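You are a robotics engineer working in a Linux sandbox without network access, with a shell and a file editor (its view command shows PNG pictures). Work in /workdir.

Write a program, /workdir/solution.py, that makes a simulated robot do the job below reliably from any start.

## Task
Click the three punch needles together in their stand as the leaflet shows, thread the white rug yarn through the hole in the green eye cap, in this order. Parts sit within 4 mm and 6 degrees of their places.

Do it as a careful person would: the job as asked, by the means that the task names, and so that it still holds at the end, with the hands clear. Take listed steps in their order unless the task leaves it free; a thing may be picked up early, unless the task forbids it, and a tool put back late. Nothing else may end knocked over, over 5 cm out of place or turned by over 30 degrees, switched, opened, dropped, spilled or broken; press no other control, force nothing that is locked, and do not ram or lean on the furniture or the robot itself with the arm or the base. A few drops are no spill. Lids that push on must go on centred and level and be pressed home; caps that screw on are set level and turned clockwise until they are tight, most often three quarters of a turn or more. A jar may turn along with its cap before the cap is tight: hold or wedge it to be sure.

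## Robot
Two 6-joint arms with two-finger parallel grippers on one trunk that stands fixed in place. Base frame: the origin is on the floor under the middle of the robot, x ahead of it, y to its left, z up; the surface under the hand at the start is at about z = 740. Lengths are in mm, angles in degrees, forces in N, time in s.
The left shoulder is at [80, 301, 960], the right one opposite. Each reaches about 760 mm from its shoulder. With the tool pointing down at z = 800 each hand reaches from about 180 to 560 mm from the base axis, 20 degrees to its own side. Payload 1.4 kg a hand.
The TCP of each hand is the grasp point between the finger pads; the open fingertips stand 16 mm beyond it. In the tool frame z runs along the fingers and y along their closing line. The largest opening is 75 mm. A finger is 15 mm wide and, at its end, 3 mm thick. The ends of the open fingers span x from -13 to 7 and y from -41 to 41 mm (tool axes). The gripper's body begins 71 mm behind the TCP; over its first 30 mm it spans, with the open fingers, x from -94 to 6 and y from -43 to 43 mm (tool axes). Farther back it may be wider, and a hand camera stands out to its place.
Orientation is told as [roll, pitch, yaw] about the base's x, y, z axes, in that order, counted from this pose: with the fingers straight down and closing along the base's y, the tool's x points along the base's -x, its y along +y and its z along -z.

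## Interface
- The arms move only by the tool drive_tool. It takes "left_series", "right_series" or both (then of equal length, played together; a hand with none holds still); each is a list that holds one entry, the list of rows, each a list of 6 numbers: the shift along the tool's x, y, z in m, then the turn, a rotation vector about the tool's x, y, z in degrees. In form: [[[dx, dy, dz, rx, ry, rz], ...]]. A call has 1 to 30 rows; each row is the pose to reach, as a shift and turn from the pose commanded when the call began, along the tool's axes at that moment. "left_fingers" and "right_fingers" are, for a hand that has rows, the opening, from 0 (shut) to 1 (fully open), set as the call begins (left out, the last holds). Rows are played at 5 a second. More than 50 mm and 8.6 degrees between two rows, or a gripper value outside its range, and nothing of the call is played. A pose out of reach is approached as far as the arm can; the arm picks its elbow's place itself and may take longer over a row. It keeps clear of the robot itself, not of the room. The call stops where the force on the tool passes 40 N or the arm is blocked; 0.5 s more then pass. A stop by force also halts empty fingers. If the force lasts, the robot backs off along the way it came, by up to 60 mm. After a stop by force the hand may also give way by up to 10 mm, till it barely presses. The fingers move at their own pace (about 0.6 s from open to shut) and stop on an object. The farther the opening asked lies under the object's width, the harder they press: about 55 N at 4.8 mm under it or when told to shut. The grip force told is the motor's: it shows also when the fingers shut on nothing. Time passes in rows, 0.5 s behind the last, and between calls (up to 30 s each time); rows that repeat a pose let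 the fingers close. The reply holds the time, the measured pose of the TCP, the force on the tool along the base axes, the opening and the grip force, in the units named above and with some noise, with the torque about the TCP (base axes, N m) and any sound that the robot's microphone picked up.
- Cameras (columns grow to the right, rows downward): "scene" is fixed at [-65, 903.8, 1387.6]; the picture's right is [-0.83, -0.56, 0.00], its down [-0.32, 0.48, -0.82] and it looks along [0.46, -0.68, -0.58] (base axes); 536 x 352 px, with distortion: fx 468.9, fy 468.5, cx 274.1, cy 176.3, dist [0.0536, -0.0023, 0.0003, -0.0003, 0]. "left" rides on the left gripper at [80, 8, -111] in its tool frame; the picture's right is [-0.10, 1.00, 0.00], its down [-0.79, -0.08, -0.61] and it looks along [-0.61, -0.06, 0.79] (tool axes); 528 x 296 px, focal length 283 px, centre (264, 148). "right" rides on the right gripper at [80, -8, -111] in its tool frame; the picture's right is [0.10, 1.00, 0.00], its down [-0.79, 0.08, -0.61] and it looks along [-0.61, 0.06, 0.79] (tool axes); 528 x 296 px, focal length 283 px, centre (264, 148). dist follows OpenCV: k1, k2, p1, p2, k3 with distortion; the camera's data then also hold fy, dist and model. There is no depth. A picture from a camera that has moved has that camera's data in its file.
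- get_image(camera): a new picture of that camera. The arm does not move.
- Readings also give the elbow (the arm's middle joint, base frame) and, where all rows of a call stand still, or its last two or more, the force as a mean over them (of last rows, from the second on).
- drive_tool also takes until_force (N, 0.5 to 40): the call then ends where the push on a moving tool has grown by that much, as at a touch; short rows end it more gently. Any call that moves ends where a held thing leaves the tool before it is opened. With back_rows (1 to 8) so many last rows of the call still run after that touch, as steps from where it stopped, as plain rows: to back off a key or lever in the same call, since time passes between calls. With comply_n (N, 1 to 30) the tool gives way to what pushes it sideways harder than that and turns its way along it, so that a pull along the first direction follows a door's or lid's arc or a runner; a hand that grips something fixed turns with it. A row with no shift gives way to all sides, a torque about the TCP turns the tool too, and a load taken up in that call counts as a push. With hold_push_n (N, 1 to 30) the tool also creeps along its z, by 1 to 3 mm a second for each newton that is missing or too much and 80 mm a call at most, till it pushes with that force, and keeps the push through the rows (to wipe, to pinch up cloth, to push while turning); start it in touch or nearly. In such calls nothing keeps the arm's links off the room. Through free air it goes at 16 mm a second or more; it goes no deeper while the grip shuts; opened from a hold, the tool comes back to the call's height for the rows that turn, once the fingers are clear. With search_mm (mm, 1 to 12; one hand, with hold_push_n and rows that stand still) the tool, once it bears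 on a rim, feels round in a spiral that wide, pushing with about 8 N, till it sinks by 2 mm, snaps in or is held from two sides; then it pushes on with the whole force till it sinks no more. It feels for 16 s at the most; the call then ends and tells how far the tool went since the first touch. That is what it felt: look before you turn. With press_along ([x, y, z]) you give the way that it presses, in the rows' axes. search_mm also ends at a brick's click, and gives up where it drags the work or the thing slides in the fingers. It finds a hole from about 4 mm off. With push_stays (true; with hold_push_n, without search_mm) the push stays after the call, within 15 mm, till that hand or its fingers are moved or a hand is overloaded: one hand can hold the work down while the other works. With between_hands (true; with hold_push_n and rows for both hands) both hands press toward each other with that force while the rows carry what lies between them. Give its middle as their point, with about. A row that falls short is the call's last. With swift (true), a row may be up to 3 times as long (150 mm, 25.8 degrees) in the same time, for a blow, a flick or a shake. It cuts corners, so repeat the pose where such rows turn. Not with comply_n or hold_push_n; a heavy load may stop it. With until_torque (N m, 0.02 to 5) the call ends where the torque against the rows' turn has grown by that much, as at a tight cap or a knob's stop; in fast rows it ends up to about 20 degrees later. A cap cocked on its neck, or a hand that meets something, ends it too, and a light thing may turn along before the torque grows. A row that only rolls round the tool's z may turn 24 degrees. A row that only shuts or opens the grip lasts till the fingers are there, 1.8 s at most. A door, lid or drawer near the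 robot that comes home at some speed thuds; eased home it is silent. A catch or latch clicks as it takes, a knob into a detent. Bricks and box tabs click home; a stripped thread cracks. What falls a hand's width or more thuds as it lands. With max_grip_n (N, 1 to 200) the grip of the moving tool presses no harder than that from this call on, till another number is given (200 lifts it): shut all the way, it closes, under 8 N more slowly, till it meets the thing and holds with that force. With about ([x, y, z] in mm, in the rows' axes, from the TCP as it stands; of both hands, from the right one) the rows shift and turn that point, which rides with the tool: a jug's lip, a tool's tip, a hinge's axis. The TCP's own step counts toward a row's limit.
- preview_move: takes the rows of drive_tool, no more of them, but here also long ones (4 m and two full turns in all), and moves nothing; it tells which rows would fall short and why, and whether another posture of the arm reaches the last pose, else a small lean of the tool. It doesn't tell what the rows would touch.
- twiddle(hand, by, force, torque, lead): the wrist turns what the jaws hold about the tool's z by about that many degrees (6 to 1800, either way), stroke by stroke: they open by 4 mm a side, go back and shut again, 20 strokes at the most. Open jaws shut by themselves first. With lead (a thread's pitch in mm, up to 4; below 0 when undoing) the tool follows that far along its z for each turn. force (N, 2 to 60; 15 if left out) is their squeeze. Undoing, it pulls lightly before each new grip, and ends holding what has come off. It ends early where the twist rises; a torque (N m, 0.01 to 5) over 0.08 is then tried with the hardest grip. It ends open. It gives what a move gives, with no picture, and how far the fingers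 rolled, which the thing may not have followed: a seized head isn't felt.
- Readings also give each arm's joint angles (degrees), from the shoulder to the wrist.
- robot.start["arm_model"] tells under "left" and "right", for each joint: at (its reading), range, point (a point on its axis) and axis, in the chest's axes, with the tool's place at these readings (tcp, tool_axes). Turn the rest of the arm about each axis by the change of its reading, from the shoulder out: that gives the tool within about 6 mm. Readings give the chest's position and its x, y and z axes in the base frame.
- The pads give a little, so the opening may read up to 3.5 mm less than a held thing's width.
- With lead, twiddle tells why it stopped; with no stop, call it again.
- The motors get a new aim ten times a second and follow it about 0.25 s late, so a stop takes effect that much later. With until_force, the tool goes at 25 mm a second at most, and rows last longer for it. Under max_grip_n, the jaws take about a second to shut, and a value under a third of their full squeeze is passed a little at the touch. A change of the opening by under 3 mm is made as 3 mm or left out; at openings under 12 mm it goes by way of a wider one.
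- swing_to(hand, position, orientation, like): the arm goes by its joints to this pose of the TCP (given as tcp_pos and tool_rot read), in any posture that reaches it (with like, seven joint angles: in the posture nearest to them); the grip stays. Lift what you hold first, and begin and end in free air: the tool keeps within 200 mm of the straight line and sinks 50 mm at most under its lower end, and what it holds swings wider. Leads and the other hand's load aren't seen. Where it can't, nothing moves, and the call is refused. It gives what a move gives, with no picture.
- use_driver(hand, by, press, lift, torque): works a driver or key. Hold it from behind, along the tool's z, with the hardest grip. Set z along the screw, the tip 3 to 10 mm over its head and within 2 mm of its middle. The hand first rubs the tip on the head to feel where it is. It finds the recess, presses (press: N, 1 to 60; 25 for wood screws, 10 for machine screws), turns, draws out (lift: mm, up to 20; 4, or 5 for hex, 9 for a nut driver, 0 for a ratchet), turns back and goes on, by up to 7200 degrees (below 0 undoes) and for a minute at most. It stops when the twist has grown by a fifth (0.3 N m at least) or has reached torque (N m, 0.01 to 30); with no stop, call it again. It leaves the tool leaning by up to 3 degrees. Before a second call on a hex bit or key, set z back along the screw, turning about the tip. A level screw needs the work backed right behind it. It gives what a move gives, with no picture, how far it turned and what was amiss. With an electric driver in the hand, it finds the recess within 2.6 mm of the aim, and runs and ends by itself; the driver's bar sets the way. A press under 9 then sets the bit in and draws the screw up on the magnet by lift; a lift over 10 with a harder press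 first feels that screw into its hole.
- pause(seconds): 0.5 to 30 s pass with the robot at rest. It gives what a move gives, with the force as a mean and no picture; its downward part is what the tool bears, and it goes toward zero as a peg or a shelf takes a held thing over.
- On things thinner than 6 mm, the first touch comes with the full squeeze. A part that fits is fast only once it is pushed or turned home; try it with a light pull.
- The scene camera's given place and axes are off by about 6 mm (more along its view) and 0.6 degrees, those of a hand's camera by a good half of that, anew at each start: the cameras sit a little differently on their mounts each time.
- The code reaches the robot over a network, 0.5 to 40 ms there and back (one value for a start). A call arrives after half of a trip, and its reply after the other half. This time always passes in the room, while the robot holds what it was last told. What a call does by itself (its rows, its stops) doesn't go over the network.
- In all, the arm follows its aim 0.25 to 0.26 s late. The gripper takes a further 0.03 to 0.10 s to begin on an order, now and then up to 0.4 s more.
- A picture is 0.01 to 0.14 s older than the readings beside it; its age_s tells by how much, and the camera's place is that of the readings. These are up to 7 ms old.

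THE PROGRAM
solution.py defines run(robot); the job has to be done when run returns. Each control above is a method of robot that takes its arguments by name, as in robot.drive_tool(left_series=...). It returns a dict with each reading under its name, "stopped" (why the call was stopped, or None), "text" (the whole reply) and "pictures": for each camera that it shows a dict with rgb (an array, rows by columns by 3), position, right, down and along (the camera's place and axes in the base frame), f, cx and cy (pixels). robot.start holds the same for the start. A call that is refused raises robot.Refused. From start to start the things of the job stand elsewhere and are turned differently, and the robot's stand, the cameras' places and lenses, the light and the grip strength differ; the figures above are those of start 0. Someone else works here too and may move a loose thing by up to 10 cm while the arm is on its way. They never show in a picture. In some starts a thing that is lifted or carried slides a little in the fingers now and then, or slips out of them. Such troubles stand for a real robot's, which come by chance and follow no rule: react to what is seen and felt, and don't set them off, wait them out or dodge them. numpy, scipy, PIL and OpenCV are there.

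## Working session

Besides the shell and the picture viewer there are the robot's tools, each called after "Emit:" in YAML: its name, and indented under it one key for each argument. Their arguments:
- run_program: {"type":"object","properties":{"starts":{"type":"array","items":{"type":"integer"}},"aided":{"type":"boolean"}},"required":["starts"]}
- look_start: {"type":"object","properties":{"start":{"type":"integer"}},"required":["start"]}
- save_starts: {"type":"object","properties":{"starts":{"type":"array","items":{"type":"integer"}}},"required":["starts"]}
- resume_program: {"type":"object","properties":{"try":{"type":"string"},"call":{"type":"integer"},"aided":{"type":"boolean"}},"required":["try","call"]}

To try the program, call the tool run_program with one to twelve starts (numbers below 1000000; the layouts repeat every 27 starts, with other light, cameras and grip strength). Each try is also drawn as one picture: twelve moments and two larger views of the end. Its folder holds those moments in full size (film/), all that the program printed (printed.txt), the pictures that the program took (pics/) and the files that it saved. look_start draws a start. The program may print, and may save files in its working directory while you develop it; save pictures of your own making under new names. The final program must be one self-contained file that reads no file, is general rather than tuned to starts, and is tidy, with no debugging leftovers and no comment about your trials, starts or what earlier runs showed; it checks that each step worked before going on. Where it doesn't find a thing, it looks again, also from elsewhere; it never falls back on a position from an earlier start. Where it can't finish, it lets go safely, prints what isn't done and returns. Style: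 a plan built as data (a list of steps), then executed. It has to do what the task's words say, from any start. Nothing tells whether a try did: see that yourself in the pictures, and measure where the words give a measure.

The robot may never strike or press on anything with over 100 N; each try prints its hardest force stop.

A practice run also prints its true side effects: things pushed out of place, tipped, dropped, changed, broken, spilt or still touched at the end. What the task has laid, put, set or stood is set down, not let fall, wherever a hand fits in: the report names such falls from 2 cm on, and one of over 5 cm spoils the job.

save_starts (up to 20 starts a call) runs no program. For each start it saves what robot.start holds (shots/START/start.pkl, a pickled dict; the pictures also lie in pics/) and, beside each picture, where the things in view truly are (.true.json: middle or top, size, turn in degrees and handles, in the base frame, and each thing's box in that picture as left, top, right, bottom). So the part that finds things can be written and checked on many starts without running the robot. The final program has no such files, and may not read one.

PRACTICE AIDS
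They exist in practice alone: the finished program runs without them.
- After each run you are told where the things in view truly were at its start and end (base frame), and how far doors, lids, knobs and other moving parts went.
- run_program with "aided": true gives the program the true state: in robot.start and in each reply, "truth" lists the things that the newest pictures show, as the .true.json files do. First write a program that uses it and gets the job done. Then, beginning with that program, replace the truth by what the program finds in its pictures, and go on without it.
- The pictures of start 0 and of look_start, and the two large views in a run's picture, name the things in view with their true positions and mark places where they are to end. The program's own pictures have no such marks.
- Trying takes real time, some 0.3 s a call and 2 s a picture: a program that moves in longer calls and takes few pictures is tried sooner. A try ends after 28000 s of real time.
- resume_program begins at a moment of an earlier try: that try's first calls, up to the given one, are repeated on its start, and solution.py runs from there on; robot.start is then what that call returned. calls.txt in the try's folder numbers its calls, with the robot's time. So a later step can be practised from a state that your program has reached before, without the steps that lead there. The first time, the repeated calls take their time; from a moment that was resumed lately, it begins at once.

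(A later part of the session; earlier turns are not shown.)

```bash
cd /workdir; cat src/p7*; cat src/p9*
```

```text
# ---------------------------------------------------------------- the work place: arms, cameras and what is known

PARK = np.array([-55.0, -10, 110, 70, 90, 0])
UNSURVEYED = [Box(at(700, 200, TABLE), np.array([1100, 1600, 170])),
              Box(pose(about(1, -54), [740, 200, 873]), np.array([440, 800, 60])),
              Box(at(900, 200, 880), np.array([300, 800, 280]))]


class Cell:
    def __init__(self, robot):
        self.robot = robot
        first = {name: Picture(data, name) for name, data in robot.start["pictures"].items()}
        self.belief = Belief(first["scene"].told, {})
        self.arms = {hand: Arm(robot, hand, self.belief) for hand in HANDS}
        self.told_mounts = {hand: inverse(self.arms[hand].told) @ first[hand].told for hand in HANDS}
        self.belief.mounts.update(self.told_mounts)
        self.gains = {hand: white_balance(first[hand].rgb) for hand in HANDS}
        self.furniture = {"unsurveyed": UNSURVEYED}
        self.last_seen, self.span, self.border, self.stand_misses = {}, None, 0.0, 0
        self.clicked = set()
        self.yarn = None  # its line on the table, from the free end on
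        self.yarn_hand = self.pinch = self.held = None  # who holds it, how, and the shape of the end before the fingers
        self.threaded = None  # the direction in which it passes through the eye
        self.rng = np.random.default_rng(0)

    @property
    def postures(self):
        return {hand: arm.q for hand, arm in self.arms.items()}

    def known(self):
        return [name for name in THINGS if name in self.belief.frames]

    def place(self, name):
        return self.belief.place(name, self.postures)

    def parent(self, name):
        return self.belief.frames[name][0]

    def held_by(self, hand):
        return [name for name in self.known() if self.parent(name) == hand]

    def is_empty(self, hand):
        return not self.held_by(hand) and self.yarn_hand != hand

    def is_seated(self, name):
        return name in self.known() and self.parent(name) in THINGS

    def borne_by(self, name):
        return [other for other in self.known() if self.parent(other) == name]

    def forget(self, name):
        """Give up a part's place, and the places of those on it."""
        for other in self.borne_by(name):
            self.forget(other)
        self.last_seen[name] = pos(self.place(name))
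        del self.belief.frames[name]

    def thing(self, name):
        """A thing with those of its features that the parts put together leave in sight."""
        thing = THINGS[name]
        if name == "stand":
            filled = [PARTS[point].colour for point in self.borne_by(name)]
            return replace(thing, drums=[drum for drum in thing.drums if not drum.bare or drum.colour not in filled])
        if thing.kind == "point" and self.place(name)[2, 2] > 0.9:
            stub = [Drum(thing.colour, 7, 17, 3, slants=(0, 36), bare=True)]
            drums = [replace(drum, slants=(40, 180)) for drum in thing.drums] + [Drum(thing.colour, 7, 7, 7.4, "disc", slants=(0, 40))]
            return replace(thing, drums=[] if self.borne_by(name) else stub if self.parent(name) == "stand" else drums)
        return thing

    def shape(self, name):
        return THINGS[name].shape(self.place(name))

    def shapes(self, skip=()):
        """The things and the furniture, as obstacles."""
        things = [self.shape(name) for name in self.known() if name not in skip]
        return things + [shape for name, shapes in self.furniture.items() if name not in skip for shape in shapes]

    @contextmanager
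    def supposing(self, shapes):
        """Count some more shapes as obstacles for a while."""
        self.furniture["supposed"] = shapes
        try:
            yield
        finally:
            del self.furniture["supposed"]

    def screens(self):
        """The furniture that can hide a part from a camera."""
        return self.furniture.get("point block", []) + self.furniture.get("leaflet", [])[:1]

    def arm_shapes(self, hand):
        arm = self.arms[hand]
        return arm_shapes(hand, arm.q, arm.tool, arm.gap)

    def obstacles(self, hand):
        return self.shapes(self.held_by(hand)) + self.arm_shapes(OTHER[hand])

    def hand_balls(self, hand):
        """The gripper and what it holds."""
        balls = [gripper_balls(hand, self.arms[hand].gap)]
        balls += [part_balls(THINGS[name], self.belief.relative(name)) for name in self.held_by(hand)]
        return np.vstack(balls)

    def arm_balls(self, hand, q, balls):
        """Centres and radii of the balls of a hand and its arm."""
        links, radii = link_balls(hand, q)
        return np.concatenate([carry(self.belief.tool(hand, q), balls[:, :3]), links], -2), np.append(balls[:, 3], radii)

    def rooms(self, hand, q, obstacles, balls, reach):
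        """How far each ball of the hand and the arm stays from the table, the trunk and the obstacles."""
        points, radii = self.arm_balls(hand, q, balls)
        rooms = np.minimum(clearance(points, radii, obstacles, reach), points[..., 2] - radii - TABLE)
        rooms[..., -1] = np.minimum(rooms[..., -1], 2 * body_room(hand, q, balls) - 20)
        return rooms

    def room(self, hand, q, obstacles, balls=None, reach=40.0):
        return self.rooms(hand, q, obstacles, self.hand_balls(hand) if balls is None else balls, reach).min(-1)

    def route(self, hand, goal, margin=22.0):
        """Postures that lead an arm to goal by straight joint moves, or None."""
        arm, obstacles, balls = self.arms[hand], self.obstacles(hand), self.hand_balls(hand)
        ends = np.array([arm.q, goal])
        tight = self.room(hand, ends, obstacles, balls)

        def free(a, b):
            way = np.linspace(a, b, 4 + int(np.abs(a - b) @ [0.5, 0.5, 0.4, 0.25, 0.2, 0.1]))
            gone = np.abs(way[:, None] - ends) @ [1, 1, 0.8, 0.5, 0.4, 0.2]
            needed = np.minimum(margin, (np.minimum(0.8 * tight, tight) - 0.5 + 0.7 * gone).min(-1))
            return np.all(self.room(hand, way, obstacles, balls, margin + 1) >= needed)

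        if free(*ends):
            return [goal]
        tools = self.belief.tool(hand, ends)
        lifts = self.rng.uniform([-120, -60, 30], [30, 60, 220], (30, 1, 3))
        mixed = ends[0] + self.rng.uniform(-0.1, 1.1, (120, 6)) * (ends[1] - ends[0])
        extra = np.vstack([arm.joints_for(shifted(tools, lifts)).reshape(-1, 6),
                           mixed + self.rng.normal([0, -20, 0, 5, 0, 0], [8, 18, 20, 20, 12, 10], (120, 6))])
        extra = extra[joint_room(extra) > 2]
        nodes = np.vstack([ends, extra[self.room(hand, extra, obstacles, balls, margin + 6) > margin + 5]])
        costs, checked = norm((nodes[:, None] - nodes) * [1, 1, 1, 0.7, 0.6, 0.4]) + 8, set()
        for _ in range(150):
            previous = dijkstra(costs, indices=0, return_predecessors=True)[1]
            if previous[1] < 0:
                break
            chain = [1]
            while chain[0] != 0:
                chain.insert(0, previous[chain[0]])
            for a, b in zip(chain, chain[1:]):
                if (a, b) not in checked and not free(nodes[a], nodes[b]):
                    costs[a, b] = costs[b, a] = 0
                    break
                checked.add((a, b))
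            else:
                return list(nodes[chain[1:]])
        return None

    def go(self, hand, goal, pace=32.0):
        """Take an arm to a posture round everything that is known."""
        if not joint_room(goal) > -1.5:
            raise Trouble(f"the {hand} arm cannot reach there")
        if not self.get_to(hand, goal, pace):
            raise Trouble(f"no free way for the {hand} arm")

    def get_to(self, hand, goal, pace=32.0):
        """The same, but tells whether there was a way."""
        if np.abs(goal - self.arms[hand].q).max() < 0.5:
            return True
        if stations := self.route(hand, goal) or self.route(hand, goal, 10.0):
            self.arms[hand].swing(stations, pace)
        return bool(stations)

    def park(self, hand):
        if np.abs(self.arms[hand].q - PARK).max() > 3:
            self.go(hand, PARK)

    def snap(self, hand):
        picture = Picture(self.robot.get_image(camera=hand)["pictures"][hand], hand)
        self.arms[hand].sharpen(picture.told @ inverse(self.told_mounts[hand]))
        picture.rgb *= self.gains[hand]
        picture.gap, picture.postures = self.arms[hand].gap, self.postures
        self.situate(picture)
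        return picture

    def situate(self, picture):
        picture.place = self.belief.camera(picture)
        picture.screens = gripper_screens(self.belief.mounts[picture.camera], picture.gap)

    def viewpoints(self, hand, targets, distances, slants, count, obstacles, balls=None, margin=25.0):
        """Random free postures in which a hand's camera has a target in the clear upper middle of its view."""
        draw = self.rng.uniform
        slant = np.radians(draw(*slants, count))[:, None]
        ways = heading(draw(0, 360, count)) * np.sin(slant) - UP * np.cos(slant)
        aims = np.atleast_2d(targets)[self.rng.integers(len(np.atleast_2d(targets)), size=count)]
        cameras = pose(frame_along(ways) @ about(2, draw(0, 360, count)) @ about(0, -14),
                       aims - ways * np.exp(draw(*np.log(distances), count))[:, None])
        tools = cameras @ inverse(self.belief.mounts[hand])
        q = self.arms[hand].joints_for(tools[joint_room(solve_joints(hand, tools)) > 0][:4000])
        q = q[joint_room(q) > 6]
        q = q[self.room(hand, q, obstacles, balls, margin + 1) > margin]
        return q, self.belief.tool(hand, q) @ self.belief.mounts[hand]

    def check_stand(self, misses=2):
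        if self.stand_misses >= misses:
            raise Trouble("the stand is not where it was")

    def bring_camera(self, target, slants, hands, rate, keep_off=()):
        """Bring the camera of an empty hand close to a spot, with a free line of sight; gives that hand, or None.

        rate weighs the lines of sight. With both hands to choose from, the other one is parked.
        """
        offers = []
        for hand in hands:
            parked = arm_shapes(OTHER[hand], PARK, self.belief.tool(OTHER[hand], PARK), FULL_GAP)
            obstacles = self.shapes() + parked if len(hands) > 1 else self.obstacles(hand)
            balls = np.vstack([gripper_balls(hand, gap) for gap in (0, FULL_GAP)])
            q, cameras = self.viewpoints(hand, target, (130, 430), slants, 30000, obstacles, balls, 20.0)
            apart = clearance(*self.arm_balls(hand, q, balls), keep_off, 43).min(-1) > 42
            q, cameras = q[apart], cameras[apart]
            sights, distances = unit(target - pos(cameras)), norm(target - pos(cameras))
            lines = target - sights[:, None] * np.geomspace(35, 170, 12)[:, None]
            scores = np.clip(clearance(lines, 0, obstacles, 15).min(-1) / 12, 0.01, 1) * rate(sights) / distances
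            scores *= np.minimum(joint_room(q) / 14, 1) / (1 + norm(q - self.arms[hand].q) / 500)
            offers += [(scores[k], hand, q[k]) for k in np.argsort(-scores)[:4]]
        for _, hand, q in sorted(offers, key=lambda offer: -offer[0]):
            if len(hands) > 1:
                self.park(OTHER[hand])
            if self.get_to(hand, q):
                self.arms[hand].set_fingers(FULL_GAP)
                return hand
        return None

    def view(self, target, slants, hands=HANDS, rate=lambda sights: 1, keep_off=()):
        """Look at a spot from close by."""
        for angles in (slants, (0, 80)):
            if hand := self.bring_camera(target, angles, hands, rate, keep_off):
                return self.look(hand)
        raise Trouble("no camera can be brought near")

    def sight(self, picture, name, doubt, shapes, tipped=0):
        """Look for a thing's outline in a picture near where it is believed to be."""
        thing, guess = self.thing(name), self.belief.place(name, picture.postures) @ nudge([0, 0, 0, 0, tipped, 0])
        blur = 2.5 * math.sqrt(np.trace(doubt[:3, :3]) / 2) * picture.f[0] / norm(picture.local(pos(guess)))
        if blur > 6:
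            guess = rough_fit(picture, guess, thing.drums, min(1.2 * blur, 24))
        width = np.clip(2 + blur, 3, 6)
        floor = np.diag(np.square([0.7, 0.7, 0.7, 0.7, 0.7, 0.7]))
        place, (edges,) = fit_outline(lambda place, span: [thing.trace(picture, place, span, shapes)], guess,
                                      np.linalg.inv(3 * doubt + floor), (width, max(width / 2, 2.5), 2))
        return Sighting(edges, place)

    def sightings(self, picture, names=None):
        """What a picture confirms of the known things, and which it should show but does not."""
        known = self.known()
        places = {name: self.belief.place(name, picture.postures) for name in known}
        names = [name for name in names or known if self.thing(name).drums
                 and picture.shows(carry(places[name], THINGS[name].middles()), -15).any()
                 and norm(picture.local(pos(places[name]))) < 650]
        found, missed, other_hand = {}, [], OTHER[picture.camera]
        fixed = self.screens() + arm_shapes(
            other_hand, picture.postures[other_hand], self.belief.place(other_hand, picture.postures), self.arms[other_hand].gap)
        for name, doubt in self.belief.doubts(picture, names).items():
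            shapes = [THINGS[other].shape(places[other]) for other in known if other != name]
            tips = (0, -14, 14) if self.parent(name) in HANDS and doubt[4, 4] > 36 else (0,)
            sighting = max((self.sight(picture, name, doubt, shapes + fixed, tipped) for tipped in tips),
                           key=lambda seen: seen.hits)
            r = sighting.residuals(inverse(picture.place) @ places[name])
            surprise = r @ np.linalg.solve(sighting.root @ doubt @ sighting.root.T + np.eye(6), r)
            if sighting.hits >= max(10, 0.45 * sighting.looked) and surprise < 40:
                found[name] = sighting
            elif sighting.looked >= 20:
                missed.append(name)
        return found, missed

    def look(self, hand, new_hold=False):
        """Take a picture and learn from it; it keeps the names of what it found and missed.

        What the hand itself holds always looks the same to it, so that counts only once for each hold.
        """
        picture = self.snap(hand)
        picture.found, picture.missed = self.sightings(picture)
        if news := {name: seen for name, seen in picture.found.items() if new_hold or self.parent(name) != hand}:
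            self.belief.absorb([(picture, news)], rounds=3)
        if any(self.is_seated(name) or name == "stand" for name in picture.found):
            self.stand_misses = 0
        elif "stand" in picture.missed:
            self.stand_misses += 1
        return picture
# ---------------------------------------------------------------- choosing how to take a part

FINGER_TIP = np.array([[5.6, 0, 15], [-8.1, 0, 15]])
HOVER = 50.0
ROLLS = np.arange(0.0, 360, 10)


@dataclass
class Grip:
    """How a kind of part is held."""
    width: float
    opening: float
    pad: tuple  # where its axis crosses the finger pads, in the tool frame
    middle: float  # the place on its axis that is held
    floor: float  # the fingertips stay above this place on its axis
    depth: float  # and reach at most so far past the axis when it lies on the table
    pitches: tuple  # angles between the fingers and its downward axis
    ahead: float = 0.0  # leaning fingers reach so much farther past its axis
    skew: float = 0.0  # degrees by which the fingers stand askew to it as it lies
    liking: float = 1.0


PAD = (-1.3, 0, 10)
GRIPS = {"point": Grip(15.5, 34, (-1.3, 0, 10.5), 0, -5, 6.1, both_ways(0, 15, 30, 45, 50, 55, 60, 65, 75, 90)),
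         "handle": Grip(19.6, 44, (-1.5, 0, 8), 1.5, -30, 9, both_ways(0, 30, 52, 60, 70, 80, 90)),
         "cap": Grip(24, 44, PAD, 0, -4.4, 20, both_ways(0, 10, 20, 30, 40, 50), ahead=3)}
PRESS_GRIPS = {"handle": Grip(23, 44, (-1.3, 0, 9), 35, 15, 20, both_ways(0, 10, 20, 30)),
               "cap": Grip(24, 44, PAD, 0, -4.4, 20, both_ways(0, 10, 20, 30))}
SPARE_GRIPS = {  # these serve only to move a lying part to a better place
    kind: sorted((Grip(width, (width + 8) / math.cos(math.radians(skew)) + abs(skew) / 3.3, PAD, middle, -99, depth,
                       both_ways(43, 49, 56, 65, 77, 90, 103, 115, 124, 131, 137), skew=skew, liking=liking * min(1, depth / 6) / (1 + abs(skew) / 40))
                  for (width, middle, liking), depth, skew in itertools.product(places, depths, both_ways(0, 15, 30, 45))),
                 key=lambda grip: -grip.liking)
    for kind, places, depths in (("point", [(15.5, 0, 0.5), (3, -21, 0.4)], (6, 4, 3)),
                                 ("handle", [(19.6, 1.5, 0.5), (17, -17, 0.45), (17, 20, 0.45)], (8, 5, 3.3)), ("cap", [], ()))}
SEATED = {"point": 7, "handle": 52, "cap": 44.5}  # height of a part's origin over that of what it sits on


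def hold_for(grip, pitch):
    """A part's pose in the tool frame when it is held at a pitch."""
    R = about(1, 180 + pitch)
    corners, past = FINGER_TIP - grip.pad, R[:, 0] * np.sign(R[2, 0])
    along = max(grip.middle, grip.floor - (corners @ R[:, 2]).min())
    back = max(0, (corners @ past).max() - grip.depth) * (abs(pitch) > 42) - grip.ahead * min(1, abs(pitch) / 30)
    return pose(R, grip.pad - along * R[:, 2] + back * past)


def as_gripped(place, grip, roll):
    """The place that a part takes up in fingers that stand at a roll round it."""
    pivot = at(*carry(place, grip.middle * UP))
    return rolled(rolled(pivot, grip.skew) @ inverse(pivot) @ place, roll)


def support_of(name):
    part = PARTS[name]
    return {"point": "stand", "handle": f"{part.colour} point", "cap": f"{part.colour} handle"}[part.kind]


def seat_on_support(name):
    part = PARTS[name]
    return at(*(HOLES[part.colour] if part.kind == "point" else (0, 0)), SEATED[part.kind])


def seat_of(cell, name):
    """Where a part belongs, going by what is in place already."""
    support = support_of(name)
    placed = support == "stand" or support in cell.known() and cell.parent(support) == support_of(support)
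    return (cell.place(support) if placed else seat_of(cell, support)) @ seat_on_support(name)


def ease(cell, hand, stations, opening, loose, firm=()):
    """From 0 (impossible) to 1, how easily a tool passes through each series of poses (station, series, 4, 4).

    It may come close to the firm shapes, whose places are well known, and keeps farther off the loose ones.
    """
    if not stations.size:
        return np.zeros(0)
    q = cell.arms[hand].joints_for(stations)
    score = np.clip(joint_room(q).min(0) / 16 - 0.1, 0, 1) * (np.abs(np.diff(q, axis=0)).max((0, 2)) < 30)
    for bump in cell.arms[hand].bumps:
        offsets = offset_of(bump, stations)
        score /= 1 + 9 * ((norm(offsets[..., :3]) < 35) & (norm(offsets[..., 3:]) < 22)).any(0)
    balls = gripper_balls(hand, opening)
    wanted = np.concatenate([np.clip(2.4 - 0.08 * balls[:, 2], 1.2, 10), np.full(12, 20)])
    for postures in q:
        if (live := score > 0).any():
            rooms = cell.rooms(hand, postures[live], firm, balls, 21) / wanted
            score[live] = np.minimum(score[live], 1.4 * rooms.min(-1) - 0.4)
        if (live := score > 0).any():
            rooms = clearance(*cell.arm_balls(hand, postures[live], balls), loose, 26) / (wanted + 5)
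            score[live] = np.minimum(score[live], rooms.min(-1) + 0.1)
    return np.maximum(score, 0)


def from_above(tools):
    return shifted(tools, np.array([0, HOVER / 2, HOVER])[:, None, None] * UP)


@dataclass
class Grasp:
    hand: str
    grip: Grip
    pitch: float
    roll: float  # of the hand round the part's axis
    score: float


def seat_options(cell, hand, name, hold):
    """The ease of seating a held part at each roll."""
    tools = rolled(seat_of(cell, name), ROLLS) @ inverse(hold)
    return ease(cell, hand, from_above(tools), GRIPS[PARTS[name].kind].opening,
                cell.shapes([name, "stand"]), [cell.shape("stand")])


def pick_options(cell, hand, name, places, hold, opening, lean=30):
    """The ease of taking a part from each of some places, or of laying it there, with the jaws less than lean off level."""
    tools = places @ inverse(hold)
    scores = np.clip(1 - np.abs(tools[:, 2, 1]) / math.sin(math.radians(lean)), 0, 1)
    scores[scores > 0] *= ease(cell, hand, from_above(tools[scores > 0]), opening, cell.shapes([name]))
    return scores


def seat_table(cell, name):
    """For each hand and pitch, the ease of seating a part that was taken at each roll."""
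    grip, table = GRIPS[PARTS[name].kind], {}
    for hand, pitch in itertools.product(HANDS, grip.pitches):
        scores = seat_options(cell, hand, name, hold_for(grip, pitch))
        scores = np.minimum(scores, ndimage.uniform_filter1d(scores, 3, mode="wrap"))
        table[hand, pitch] = np.maximum(scores, np.roll(scores, len(ROLLS) // 2) if PARTS[name].kind == "cap" else scores.max())
    return table


def pick_grasps(cell, name):
    """The grasps by which a part can be taken from where it is, the easiest first."""
    kind, place, grasps = PARTS[name].kind, cell.place(name), []
    usual = [GRIPS[kind], replace(GRIPS[kind], opening=GRIPS[kind].width + 7, liking=0.4)]
    for grip in usual + (SPARE_GRIPS[kind] if abs(place[2, 2]) < 0.5 else []):
        spare = grip not in usual
        if spare and any(grasp.score > 0.6 * grip.liking for grasp in grasps):
            break
        rolls = np.arange(0.0, 360, 5) if spare else ROLLS
        holds = np.array([hold_for(grip, pitch) for pitch in grip.pitches]).repeat(len(rolls), 0)
        pitches, rolls = np.repeat(grip.pitches, len(rolls)), np.tile(rolls, len(grip.pitches))
        for hand in HANDS:
            scores = pick_options(cell, hand, name, as_gripped(place, grip, rolls), holds, grip.opening, 60 if spare else 30)
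            scores *= grip.liking * (1 - np.abs(pitches) / 150 * (kind == "cap"))
            grasps += [Grasp(hand, grip, *values) for values in zip(pitches, rolls, scores) if values[-1] > 0]
    return sorted(grasps, key=lambda grasp: -grasp.score)


def both(first, second):
    """The ease of doing two things."""
    return np.minimum(first, second) + 0.2 * first * second


def best_direct(name, grasps, table):
    """The grasp that serves best both to pick a part up and to seat it."""
    def seating(grasp):
        fit = grasp.grip not in SPARE_GRIPS[PARTS[name].kind]
        return table[grasp.hand, grasp.pitch][round(grasp.roll / 10)] if fit else 0

    return max((replace(grasp, score=both(grasp.score, seating(grasp))) for grasp in grasps), key=lambda grasp: grasp.score)


def free_spots(cell, count, room, skip=()):
    """Random spots on the table, among the things of the job, with so much room round them."""
    low, high = cell.span
    spots = np.column_stack([cell.rng.uniform(low[:2], high[:2], (count, 2)), np.full(count, TABLE + 8)])
    return spots[clearance(spots, 0, cell.shapes(skip), room + 1) > room]


def relay_places(cell, name, table):
    """Free places on the table from which a part could be taken and seated, and how easily."""
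    part, grip, places, scores = PARTS[name], GRIPS[PARTS[name].kind], [], []
    for hand in HANDS:
        pitches = [pitch for pitch in grip.pitches if (abs(pitch) >= 45) != (part.kind == "cap")]
        for pitch in sorted(pitches, key=lambda pitch: -table[hand, pitch].max())[:4]:
            spots = free_spots(cell, 900, 20 - part.stages[0, 0], [name])
            if cell.yarn is not None:
                spots = spots[norm(spots[:, None] - cell.yarn[::3]).min(-1) > 55]
            rolls = cell.rng.choice(ROLLS if part.kind == "cap" else [90, 270], len(spots))
            places.append(lying(part, spots, cell.rng.uniform(0, 360, len(spots))))
            scores.append(both(pick_options(cell, hand, name, rolled(places[-1], rolls), hold_for(grip, pitch), grip.opening),
                               table[hand, pitch][np.round(rolls / 10).astype(int)]))
    return np.concatenate(places), np.concatenate(scores)


def plan_laying(cell, hand, name, hold, roll, places, scores):
    """The score and the pose of the best of some rated places for laying a part down that is held so."""
    best = np.argsort(-scores)[:400]
    rolls = np.array([roll, roll + 180] if PARTS[name].kind == "cap" else [90, 270])
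    places = rolled(places[best, None], rolls).reshape(-1, 4, 4)
    scores = both(np.repeat(scores[best], 2) + 0.02, pick_options(cell, hand, name, places, hold, GRIPS[PARTS[name].kind].opening))
    scores /= 1 + norm(pos(places) - pos(cell.place(name))) / 2500
    return scores.max(), places[scores.argmax()]


def plan_relay(cell, name, grasps, rated):
    """The best grasp for moving a part to one of some rated places, and that place."""
    offers, tried = [], set()
    for grasp in grasps:
        if (sort := (grasp.hand, grasp.pitch // 25, grasp.roll // 90)) not in tried and len(tried) < 10:
            tried.add(sort)
            score, place = plan_laying(cell, grasp.hand, name, hold_for(grasp.grip, grasp.pitch), grasp.roll, *rated)
            offers.append((replace(grasp, score=both(grasp.score, score)), place))
    return max(offers, key=lambda offer: offer[0].score)


def plan_press(cell, name):
    """The grasp from above in which pressing down bends an arm least."""
    grip, place, grasps = PRESS_GRIPS[PARTS[name].kind], cell.place(name), []
    for hand, pitch in itertools.product(HANDS, grip.pitches):
        tools = rolled(place, ROLLS) @ inverse(hold_for(grip, pitch))
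        scores = ease(cell, hand, from_above(tools), grip.opening, cell.shapes([name, "stand"]), [cell.shape("stand")])
        for roll, score, tool in zip(ROLLS[scores > 0], scores[scores > 0], tools[scores > 0]):
            bend = np.abs(jacobian(hand, cell.arms[hand].joints_for(tool))[2] / STIFFNESS)
            grasps.append(Grasp(hand, grip, pitch, roll, score / (1 + 5 * norm(bend)) / (1 + abs(pitch) / 60)))
    if not grasps:
        raise Trouble(f"no hand can get over the {name}")
    return max(grasps, key=lambda grasp: grasp.score * cell.rng.uniform(0.9, 1))
```

```bash
cd /workdir; cat src/pa* src/pd*
```

```text
# ---------------------------------------------------------------- taking, seating and clicking a part

PRESS_FORCES = (5, 9, 12, 15, 17, 19, 21, 24, 27, 30, 30)
EASY_ENOUGH = 0.22
SLIDING = (3.5, 0.1, 3.5, 0.3, 9, 0)  # mm and degrees by which a part may shift in the fingers


def read_eye(cell, name, hands=HANDS):
    """Look at a cap from above and turn its frame along the hole of its eye."""
    target = carry(cell.place(name), EYE_CENTRE * UP)
    picture = cell.view(target, (0, 40), hands, lambda sights: 1 / (1 + (angle_between(sights, -UP) / 12) ** 2))
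    if name not in picture.found:
        return False
    cell.belief.roll(name, eye_roll(picture, cell.place(name), PARTS[name].colour))
    return True


def seen_in_place(cell, name):
    """Whether a part shows where it is believed to be, from any of a few sides."""
    target, rate = carry(cell.place(name), cell.thing(name).middles().mean(0)), lambda sights: 1
    slants = (0, 45) if cell.parent(name) is None else (0, 30) if PARTS[name].kind == "point" else (48, 70)
    for _ in range(4):
        picture = cell.view(target, slants, rate=rate)
        if name in picture.found:
            return True
        rate = from_elsewhere(picture, target)
    return False


def check_place(cell, name):
    """Make sure by sight that a part is where it should be, and else give up its place."""
    if not seen_in_place(cell, name):
        cell.check_stand(2 if cell.parent(name) else math.inf)
        cell.forget(name)
        raise Trouble(f"the {name} is not where it should be")


def close_on(cell, name, grasp):
    """Come down round a part, looking at it on the way, and shut the fingers on it."""
    hand, arm, grip, hold = grasp.hand, cell.arms[grasp.hand], grasp.grip, hold_for(grasp.grip, grasp.pitch)

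    def target(height):
        return shifted(as_gripped(cell.place(name), grip, grasp.roll) @ inverse(hold), height * UP)

    for checked in (False, True):
        cell.park(OTHER[hand])
        arm.set_fingers(grip.opening)
        cell.go(hand, arm.joints_for(target(HOVER)))
        missed = name in cell.look(hand).missed
        if checked or not (cell.stand_misses if cell.parent(name) else missed):
            break
        check_place(cell, name)
    arm.slide(target(10))
    cell.look(hand)
    arm.slide(target(1), free=False)
    arm.settle(target(0), grip.pad, 1.0, give=3.5)
    arm.grip = grip
    arm.set_fingers(0)
    arm.hold_still(2)
    if not -3.5 < arm.gap - grip.width < 1.5 + abs(grip.skew) / 3:
        arm.bumps.append(arm.tool)
        raise Trouble(f"the fingers did not shut on the {name}")


def let_go(cell, hand, opening):
    """Open a hand and lift it clear."""
    arm = cell.arms[hand]
    arm.set_fingers(opening)
    arm.slide(shifted(arm.tool, HOVER * UP))


def check_hold(cell, name):
    """Make sure that a part is still in the fingers."""
    arm = cell.arms[cell.parent(name)]
    if arm.gap < min(arm.grip.width / 3, arm.grip.width - 4):
        cell.forget(name)
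        raise Trouble(f"the {name} slipped out of the fingers")
    cell.belief.loosen(name, (0.25, 0.02, 0.25, 0.05, 0.7, 0))


def pick(cell, name, grasp):
    arm = cell.arms[grasp.hand]
    close_on(cell, name, grasp)
    hold = inverse(arm.tool) @ as_gripped(cell.place(name), grasp.grip, grasp.roll)
    hold = pose(about(1, math.degrees(math.atan2(hold[0, 2], hold[2, 2]))), pos(hold) * [1, 0, 1])
    cell.belief.put(name, hold, (1, 0.4, 1, 0.7, 3, 0.01), grasp.hand)
    cell.clicked.discard(name)
    arm.slide(shifted(arm.tool, HOVER * UP))
    check_hold(cell, name)
    cell.look(grasp.hand, new_hold=True)


def sink(arm, target, point, down_to):
    """Lower a point of the tool in short steps to a height over its target; gives the height that it got to."""
    for _ in range(14):
        height = -arm.miss(target(0), point)[2]
        if height < down_to or arm.force[2] > 7:
            break
        arm.creep(target(max(height - 2.5, down_to - 1.2)), point, rows=3)
    return height


def lay_down(cell, name, place):
    """Set a held part down on the table."""
    hand, part = cell.parent(name), PARTS[name]
    arm = cell.arms[hand]

    def target(height):
        return shifted(place @ inverse(cell.belief.relative(name)), height * UP)

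    cell.go(hand, arm.joints_for(target(HOVER)))
    check_hold(cell, name)
    cell.look(hand)
    arm.slide(target(6))
    sink(arm, target, arm.grip.pad, 1.8)
    cell.belief.put(name, *resting(part, place))
    let_go(cell, hand, arm.grip.opening)


def bring_watcher(cell, hand, spot, lowered):
    """Have the other hand's camera look at a spot from the side, clear of a hand on its way down; gives the cameras."""
    arm = cell.arms[hand]
    own = pos(arm.tool @ cell.belief.mounts[hand])
    keep_off = cell.arm_shapes(hand) + arm_shapes(hand, arm.joints_for(lowered), lowered, arm.grip.opening) + [Rod(own, spot, 0)]

    def rate(sights):
        return (0.3 + norm(np.cross(sights, unit(spot - own))) ** 2) * np.minimum(0.4 - sights[:, 2], 1)

    return [OTHER[hand], hand] if cell.bring_camera(spot, (35, 80), (OTHER[hand],), rate, keep_off) else [hand]


def seat(cell, name, roll):
    """Lower a held part onto what it belongs on, watched by the other hand's camera, and let go of it."""
    hand, part, support = cell.parent(name), PARTS[name], support_of(name)
    arm, watcher = cell.arms[hand], OTHER[hand]
    scores = seat_options(cell, hand, name, cell.belief.relative(name))
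    scores = ndimage.uniform_filter1d(scores, 3, mode="wrap") * (scores > 0)
    roll = ROLLS[np.argmax(scores * (ROLLS % 180 == roll % 180) if part.kind == "cap" else scores)]
    enter, aim, enough = {"point": (NEEDLE[part.colour], 7, 14), "handle": (10, 2.2, 3.7), "cap": (7, 2.2, 3.7)}[part.kind]

    def target(height):
        return shifted(rolled(seat_of(cell, name), roll) @ inverse(cell.belief.relative(name)), height * UP)

    def mouth():
        return carry(cell.belief.relative(name), [0, 0, part.stages[0, 0]])

    cell.go(hand, arm.joints_for(target(enter + 25)))
    for attempt in range(3):
        check_hold(cell, name)
        cell.look(hand)
        arm.slide(target(enter + 12))
        eyes = bring_watcher(cell, hand, carry(arm.tool, mouth()) - 6 * UP, target(0))
        pictures = [cell.look(eye) for eye in eyes]
        if attempt or not any(name in picture.found for picture in pictures[:1 if name in pictures[0].missed else 2]):
            cell.belief.loosen(name, SLIDING)
            if not any([name in cell.look(eye, new_hold=True).found for eye in eyes]):
                raise Trouble(f"the {name} does not sit in the fingers as it did")
        cell.check_stand()
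        for _ in range(2):
            arm.settle(target(enter + 4), mouth(), 0.8)
            check_hold(cell, name)
            for eye in eyes:
                cell.look(eye)
        arm.settle(target(enter + 3), mouth(), 1.0)
        if part.kind == "point":
            arm.slide(target(enter - 7), free=False, pace=4)
            if -arm.miss(target(enter - 7), mouth())[2] < 4:
                arm.slide(target(8), free=False, pace=6)
        if sink(arm, target, mouth(), aim) < enough:
            break
        arm.slide(target(enter + 15))
    else:
        raise Trouble(f"the {name} does not go on")
    check_hold(cell, name)
    arm.set_fingers(GRIPS[part.kind].opening)
    cell.belief.put(name, seat_on_support(name), (0.5, 0.5, 0.1 if part.kind == "point" else 1, 0.8, 0.8, 0.01), support)
    cell.park(watcher)
    arm.slide(shifted(arm.tool, HOVER * UP))


def make_handy(cell, name, colours):
    """Move a part to a better place while that is possible, if the needles of some colours would bar the way to it."""
    feet = [carry(cell.place("stand"), [*HOLES[colour], 0]) for colour in colours]
    needles = [Rod(foot, foot + 110 * UP, 14) for foot in feet]
    for _ in range(2):
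        if name not in cell.known():
            locate(cell, name)
        with cell.supposing(needles):
            later = max([grasp.score for grasp in pick_grasps(cell, name)], default=0)
        grasps = pick_grasps(cell, name) if later < EASY_ENOUGH else []
        if not grasps or grasps[0].score < 1.5 * later:
            return
        locate(cell, name)
        grasps, table = pick_grasps(cell, name), seat_table(cell, name)
        with cell.supposing(needles):
            rated = relay_places(cell, name, table)
        if grasps and (relay := plan_relay(cell, name, grasps, rated))[0].score > later:
            pick(cell, name, relay[0])
            lay_down(cell, name, relay[1])


def found_on_seat(cell, name):
    """Whether a part sits where it belongs; one that was lost from sight near there is looked for again."""
    seat_spot = pos(seat_of(cell, name))
    if name not in cell.known() and norm(cell.last_seen.get(name, np.zeros(3)) - seat_spot) < 60:
        cell.belief.put(name, seat_on_support(name), (1.5, 1.5, 3, 3, 3, 0.01), support_of(name))
        if not seen_in_place(cell, name):
            cell.forget(name)
    return cell.is_seated(name)


def check_support(cell, name):
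    """Make sure that what a part belongs on is still in its place."""
    if support_of(name) in PARTS and not found_on_seat(cell, name):
        check_place(cell, support_of(name))


def take_to_seat(cell, name):
    """Take a part, if need be by way of a better place on the table, and seat it."""
    for relays_left in (2, 1, 0):
        locate(cell, name)
        if PARTS[name].kind == "cap":
            read_eye(cell, name)
        grasps, table = pick_grasps(cell, name), seat_table(cell, name)
        if not grasps:
            raise Trouble(f"no hand can get at the {name}")
        grasp = best_direct(name, grasps, table)
        if grasp.score > EASY_ENOUGH or not relays_left:
            break
        carrier, place = plan_relay(cell, name, grasps, relay_places(cell, name, table))
        if carrier.score < 1.5 * grasp.score:
            break
        pick(cell, name, carrier)
        lay_down(cell, name, place)
    if grasp.score <= 0:
        raise Trouble(f"no hand can both take and seat the {name}")
    pick(cell, name, grasp)
    seat(cell, name, grasp.roll)


def set_in_place(cell, name):
    if not found_on_seat(cell, name):
        take_to_seat(cell, name)
    check_place(cell, name)


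def click(cell, name):
    """Press a part home until it is heard to snap in."""
    if name in cell.clicked:
        return
    grasp, grip = plan_press(cell, name), PRESS_GRIPS[PARTS[name].kind]
    arm = cell.arms[grasp.hand]
    close_on(cell, name, grasp)
    rest, goal, snaps = arm.aim.copy(), arm.tool, arm.snaps
    for force in PRESS_FORCES:
        arm.lean(force, goal, grip.pad)
        if arm.snaps > snaps:
            cell.clicked.add(name)
            break
    arm.send(np.linspace(arm.aim, rest, 6)[1:])
    let_go(cell, grasp.hand, grip.opening)
    cell.belief.put(name, seat_on_support(name), (0.2, 0.2, 0.2, 0.3, 0.3, 0.01), support_of(name))
    if name not in cell.clicked:
        check_place(cell, name)
        raise Trouble(f"the {name} did not click")


def eye_error(cell, name):
    """By how many degrees a cap's eye is turned from standing across the stand, as the middle one of three looks."""
    errors = []
    for _ in range(5):
        if len(errors) < 3 and read_eye(cell, name):
            errors.append(bearing(rot(cell.place(name))[:, 0]) - bearing(rot(cell.place("stand"))[:, 0]))
    if not errors:
        check_place(cell, name)
        raise Trouble(f"the eye of the {name} cannot be made out")
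    cell.belief.put(name, seat_on_support(name), (0.2, 0.2, 0.2, 0.3, 0.3, 0.01), support_of(name))
    return wrap(errors[0] + np.median(wrap(np.subtract(errors, errors[0]), 180)), 180)


def square_eye(cell, name):
    """Turn a needle by its cap until the eye stands as the leaflet shows it."""
    grip = PRESS_GRIPS["cap"]
    for allowed in (2.2, 2.2, 2.4, 2.6, 2.8, 3, 3.2, 3.5):
        error = eye_error(cell, name)
        if abs(error) < allowed:
            return
        grasp = plan_press(cell, name)
        arm = cell.arms[grasp.hand]
        close_on(cell, name, grasp)
        pivot = at(*carry(arm.tool, grip.pad))
        turns = np.linspace(0, -np.clip(error, -20, 20), 2 + int(min(abs(error), 20) / 5))[1:]
        for goal in rolled(pivot, turns) @ inverse(pivot) @ arm.tool:
            arm.creep(goal, grip.pad, rows=4)
        let_go(cell, grasp.hand, grip.opening)
    raise Trouble(f"the eye of the {name} does not come square")
# ---------------------------------------------------------------- the plan


@dataclass
class Step:
    words: str
    action: callable
    subject: str = None  # when this is undone, so is the step
    arguments: tuple = ()
    stage: str = ""  # within a stage, the steps on one subject need not wait for those on another
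    vital: bool = True  # the later steps cannot do without it
    tries: int = 6
    failures: int = 0
    done: bool = False


def finish(cell):
    for hand in HANDS:
        cell.park(hand)


def make_plan(cell):
    """The leaflet's steps, each for the three needles, the hardest to get at first; then the yarn."""
    def remoteness(colour):
        return carry(cell.place("stand"), [*HOLES[colour], 0])[0] + 40 * (colour == "blue")

    def squaring(name, subject, stage=""):
        return Step(f"turn the eye of the {name} across the stand", square_eye, subject, (name,), stage, vital=False, tries=2)

    plan, colours = [Step("find the stand", find_stand, "stand")], sorted(COLOURS, key=remoteness, reverse=True)
    for kind in KINDS:
        if kind == "handle":
            loose = [(f"{colours[k]} handle", colours[:k]) for k in (1, 2)] + [(f"{colour} cap", colours) for colour in colours]
            plan += [Step(f"lay the {name} handy", make_handy, None, (name, before), vital=False, tries=2) for name, before in loose]
        for name in (f"{colour} {kind}" for colour in colours):
            plan.append(Step(f"put the {name} in its place", set_in_place, name, (name,), kind))
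            if kind != "point":
                plan.append(Step(f"click the {name} home", click, name, (name,), kind, vital=False, tries=4))
            if kind == "cap":
                plan.append(squaring(name, name, kind))
    return plan + [Step("take the end of the yarn", take_yarn, "yarn"),
                   Step("push the yarn into the green eye", feed_yarn, "yarn"),
                   Step("draw the yarn through the green eye", draw_yarn, "yarn"),
                   *(squaring(f"{colour} cap", "yarn") for colour in COLOURS),
                   Step("see that the yarn stays in the green eye", check_yarn, "yarn"),
                   Step("take the hands away", finish)]


def put_aside(cell, name):
    """Lay a held part down wherever it can be taken again."""
    hand = cell.parent(name)
    check_hold(cell, name)
    places, scores = relay_places(cell, name, seat_table(cell, name))
    for height in (0, 5, 12):
        score, place = plan_laying(cell, hand, name, cell.belief.relative(name), 0, shifted(places, height * UP), scores)
        if score > 0:
            return lay_down(cell, name, place)
    raise Trouble(f"there is no place to lay the {name}")


def back_off(cell, hand):
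    """Lift a hand out from among the things; an empty one close to the other arm goes the way that parts them most."""
    arm, other = cell.arms[hand], cell.arm_shapes(OTHER[hand])
    ways = np.array([HOVER * UP, HOVER / 3 * UP])
    if cell.is_empty(hand) and clearance(*cell.arm_balls(hand, arm.q, cell.hand_balls(hand)), other).min() < 40:
        ways = unit(cell.rng.normal(size=(150, 3)) + 0.5 * UP) * HOVER
        q = arm.joints_for(shifted(arm.tool, np.array([0.15, 0.5, 1])[:, None, None] * ways))
        ways = ways[np.argsort(-np.nan_to_num(cell.room(hand, q, cell.obstacles(hand), reach=60).sum(0), nan=-999))]
    elif pos(arm.tool)[2] > STAND_TOP + 150:
        return
    for way in ways[joint_room(arm.joints_for(shifted(arm.tool, ways))) > 0][:1]:
        arm.slide(shifted(arm.tool, way), pace=8)


def clear_hand(cell, hand):
    """Leave a hand empty and out of the way, with what it held laid down."""
    arm = cell.arms[hand]
    if cell.is_empty(hand):
        if np.abs(arm.q - PARK).max() < 3:
            return
        if arm.opening == 0 and arm.gap > 2:
            arm.set_fingers(arm.gap + 16)
    elif cell.yarn_hand == hand:
        if cell.threaded is not None:
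            return leave_yarn(cell)
        if norm(carry(arm.tool, cell.held) - pos(eye_of(cell))).min() < 10:
            arm.slide(arm.tool @ at(*(cell.held[0] - cell.held[-1])), pace=5)
    back_off(cell, hand)
    for name in cell.held_by(hand):
        put_aside(cell, name)
    if cell.yarn_hand == hand:
        lay_yarn(cell)
    cell.park(hand)


def recover(cell):
    """Clear both hands, trying again where that goes wrong itself."""
    for hand in sorted(HANDS, key=cell.is_empty, reverse=True) * 3:
        try:
            clear_hand(cell, hand)
        except (Trouble, cell.robot.Refused) as trouble:
            print(f"While clearing the {hand} hand: {trouble}")


def next_step(plan):
    """The first step that is not done; one that has failed twice lets the others of its stage go first."""
    waiting = [step for step in plan if not step.done and (step.vital or step.failures < step.tries)]
    ready = [step for k, step in enumerate(waiting) if k == 0 or step.stage and step.stage == waiting[0].stage
             and all(earlier.subject != step.subject for earlier in waiting[:k])]
    return min(ready, key=lambda step: step.failures // 2, default=None)


def execute(cell, plan):
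    """Do the steps, until none is left or a vital one keeps failing; tells whether none is left."""
    while step := next_step(plan):
        if step.failures >= step.tries:
            return False
        try:
            if step.failures and step.action is set_in_place:
                check_support(cell, step.subject)
            step.action(cell, *step.arguments)
            step.done = True
        except (Trouble, cell.robot.Refused) as trouble:
            print(f"Could not {step.words}: {trouble}")
            step.failures += 1
            recover(cell)
            undone = ["yarn", *(name for name in PARTS if not cell.is_seated(name))] + ["stand"] * (cell.stand_misses > 0)
            for other in plan:
                other.done &= other.subject not in undone
    return True


def run(robot):
    cell = Cell(robot)
    plan = [Step("look the table over", survey)]
    if execute(cell, plan):
        plan += make_plan(cell)
        execute(cell, plan)
    for step in plan:
        if not step.done:
            print(f"Not done: {step.words}")
```

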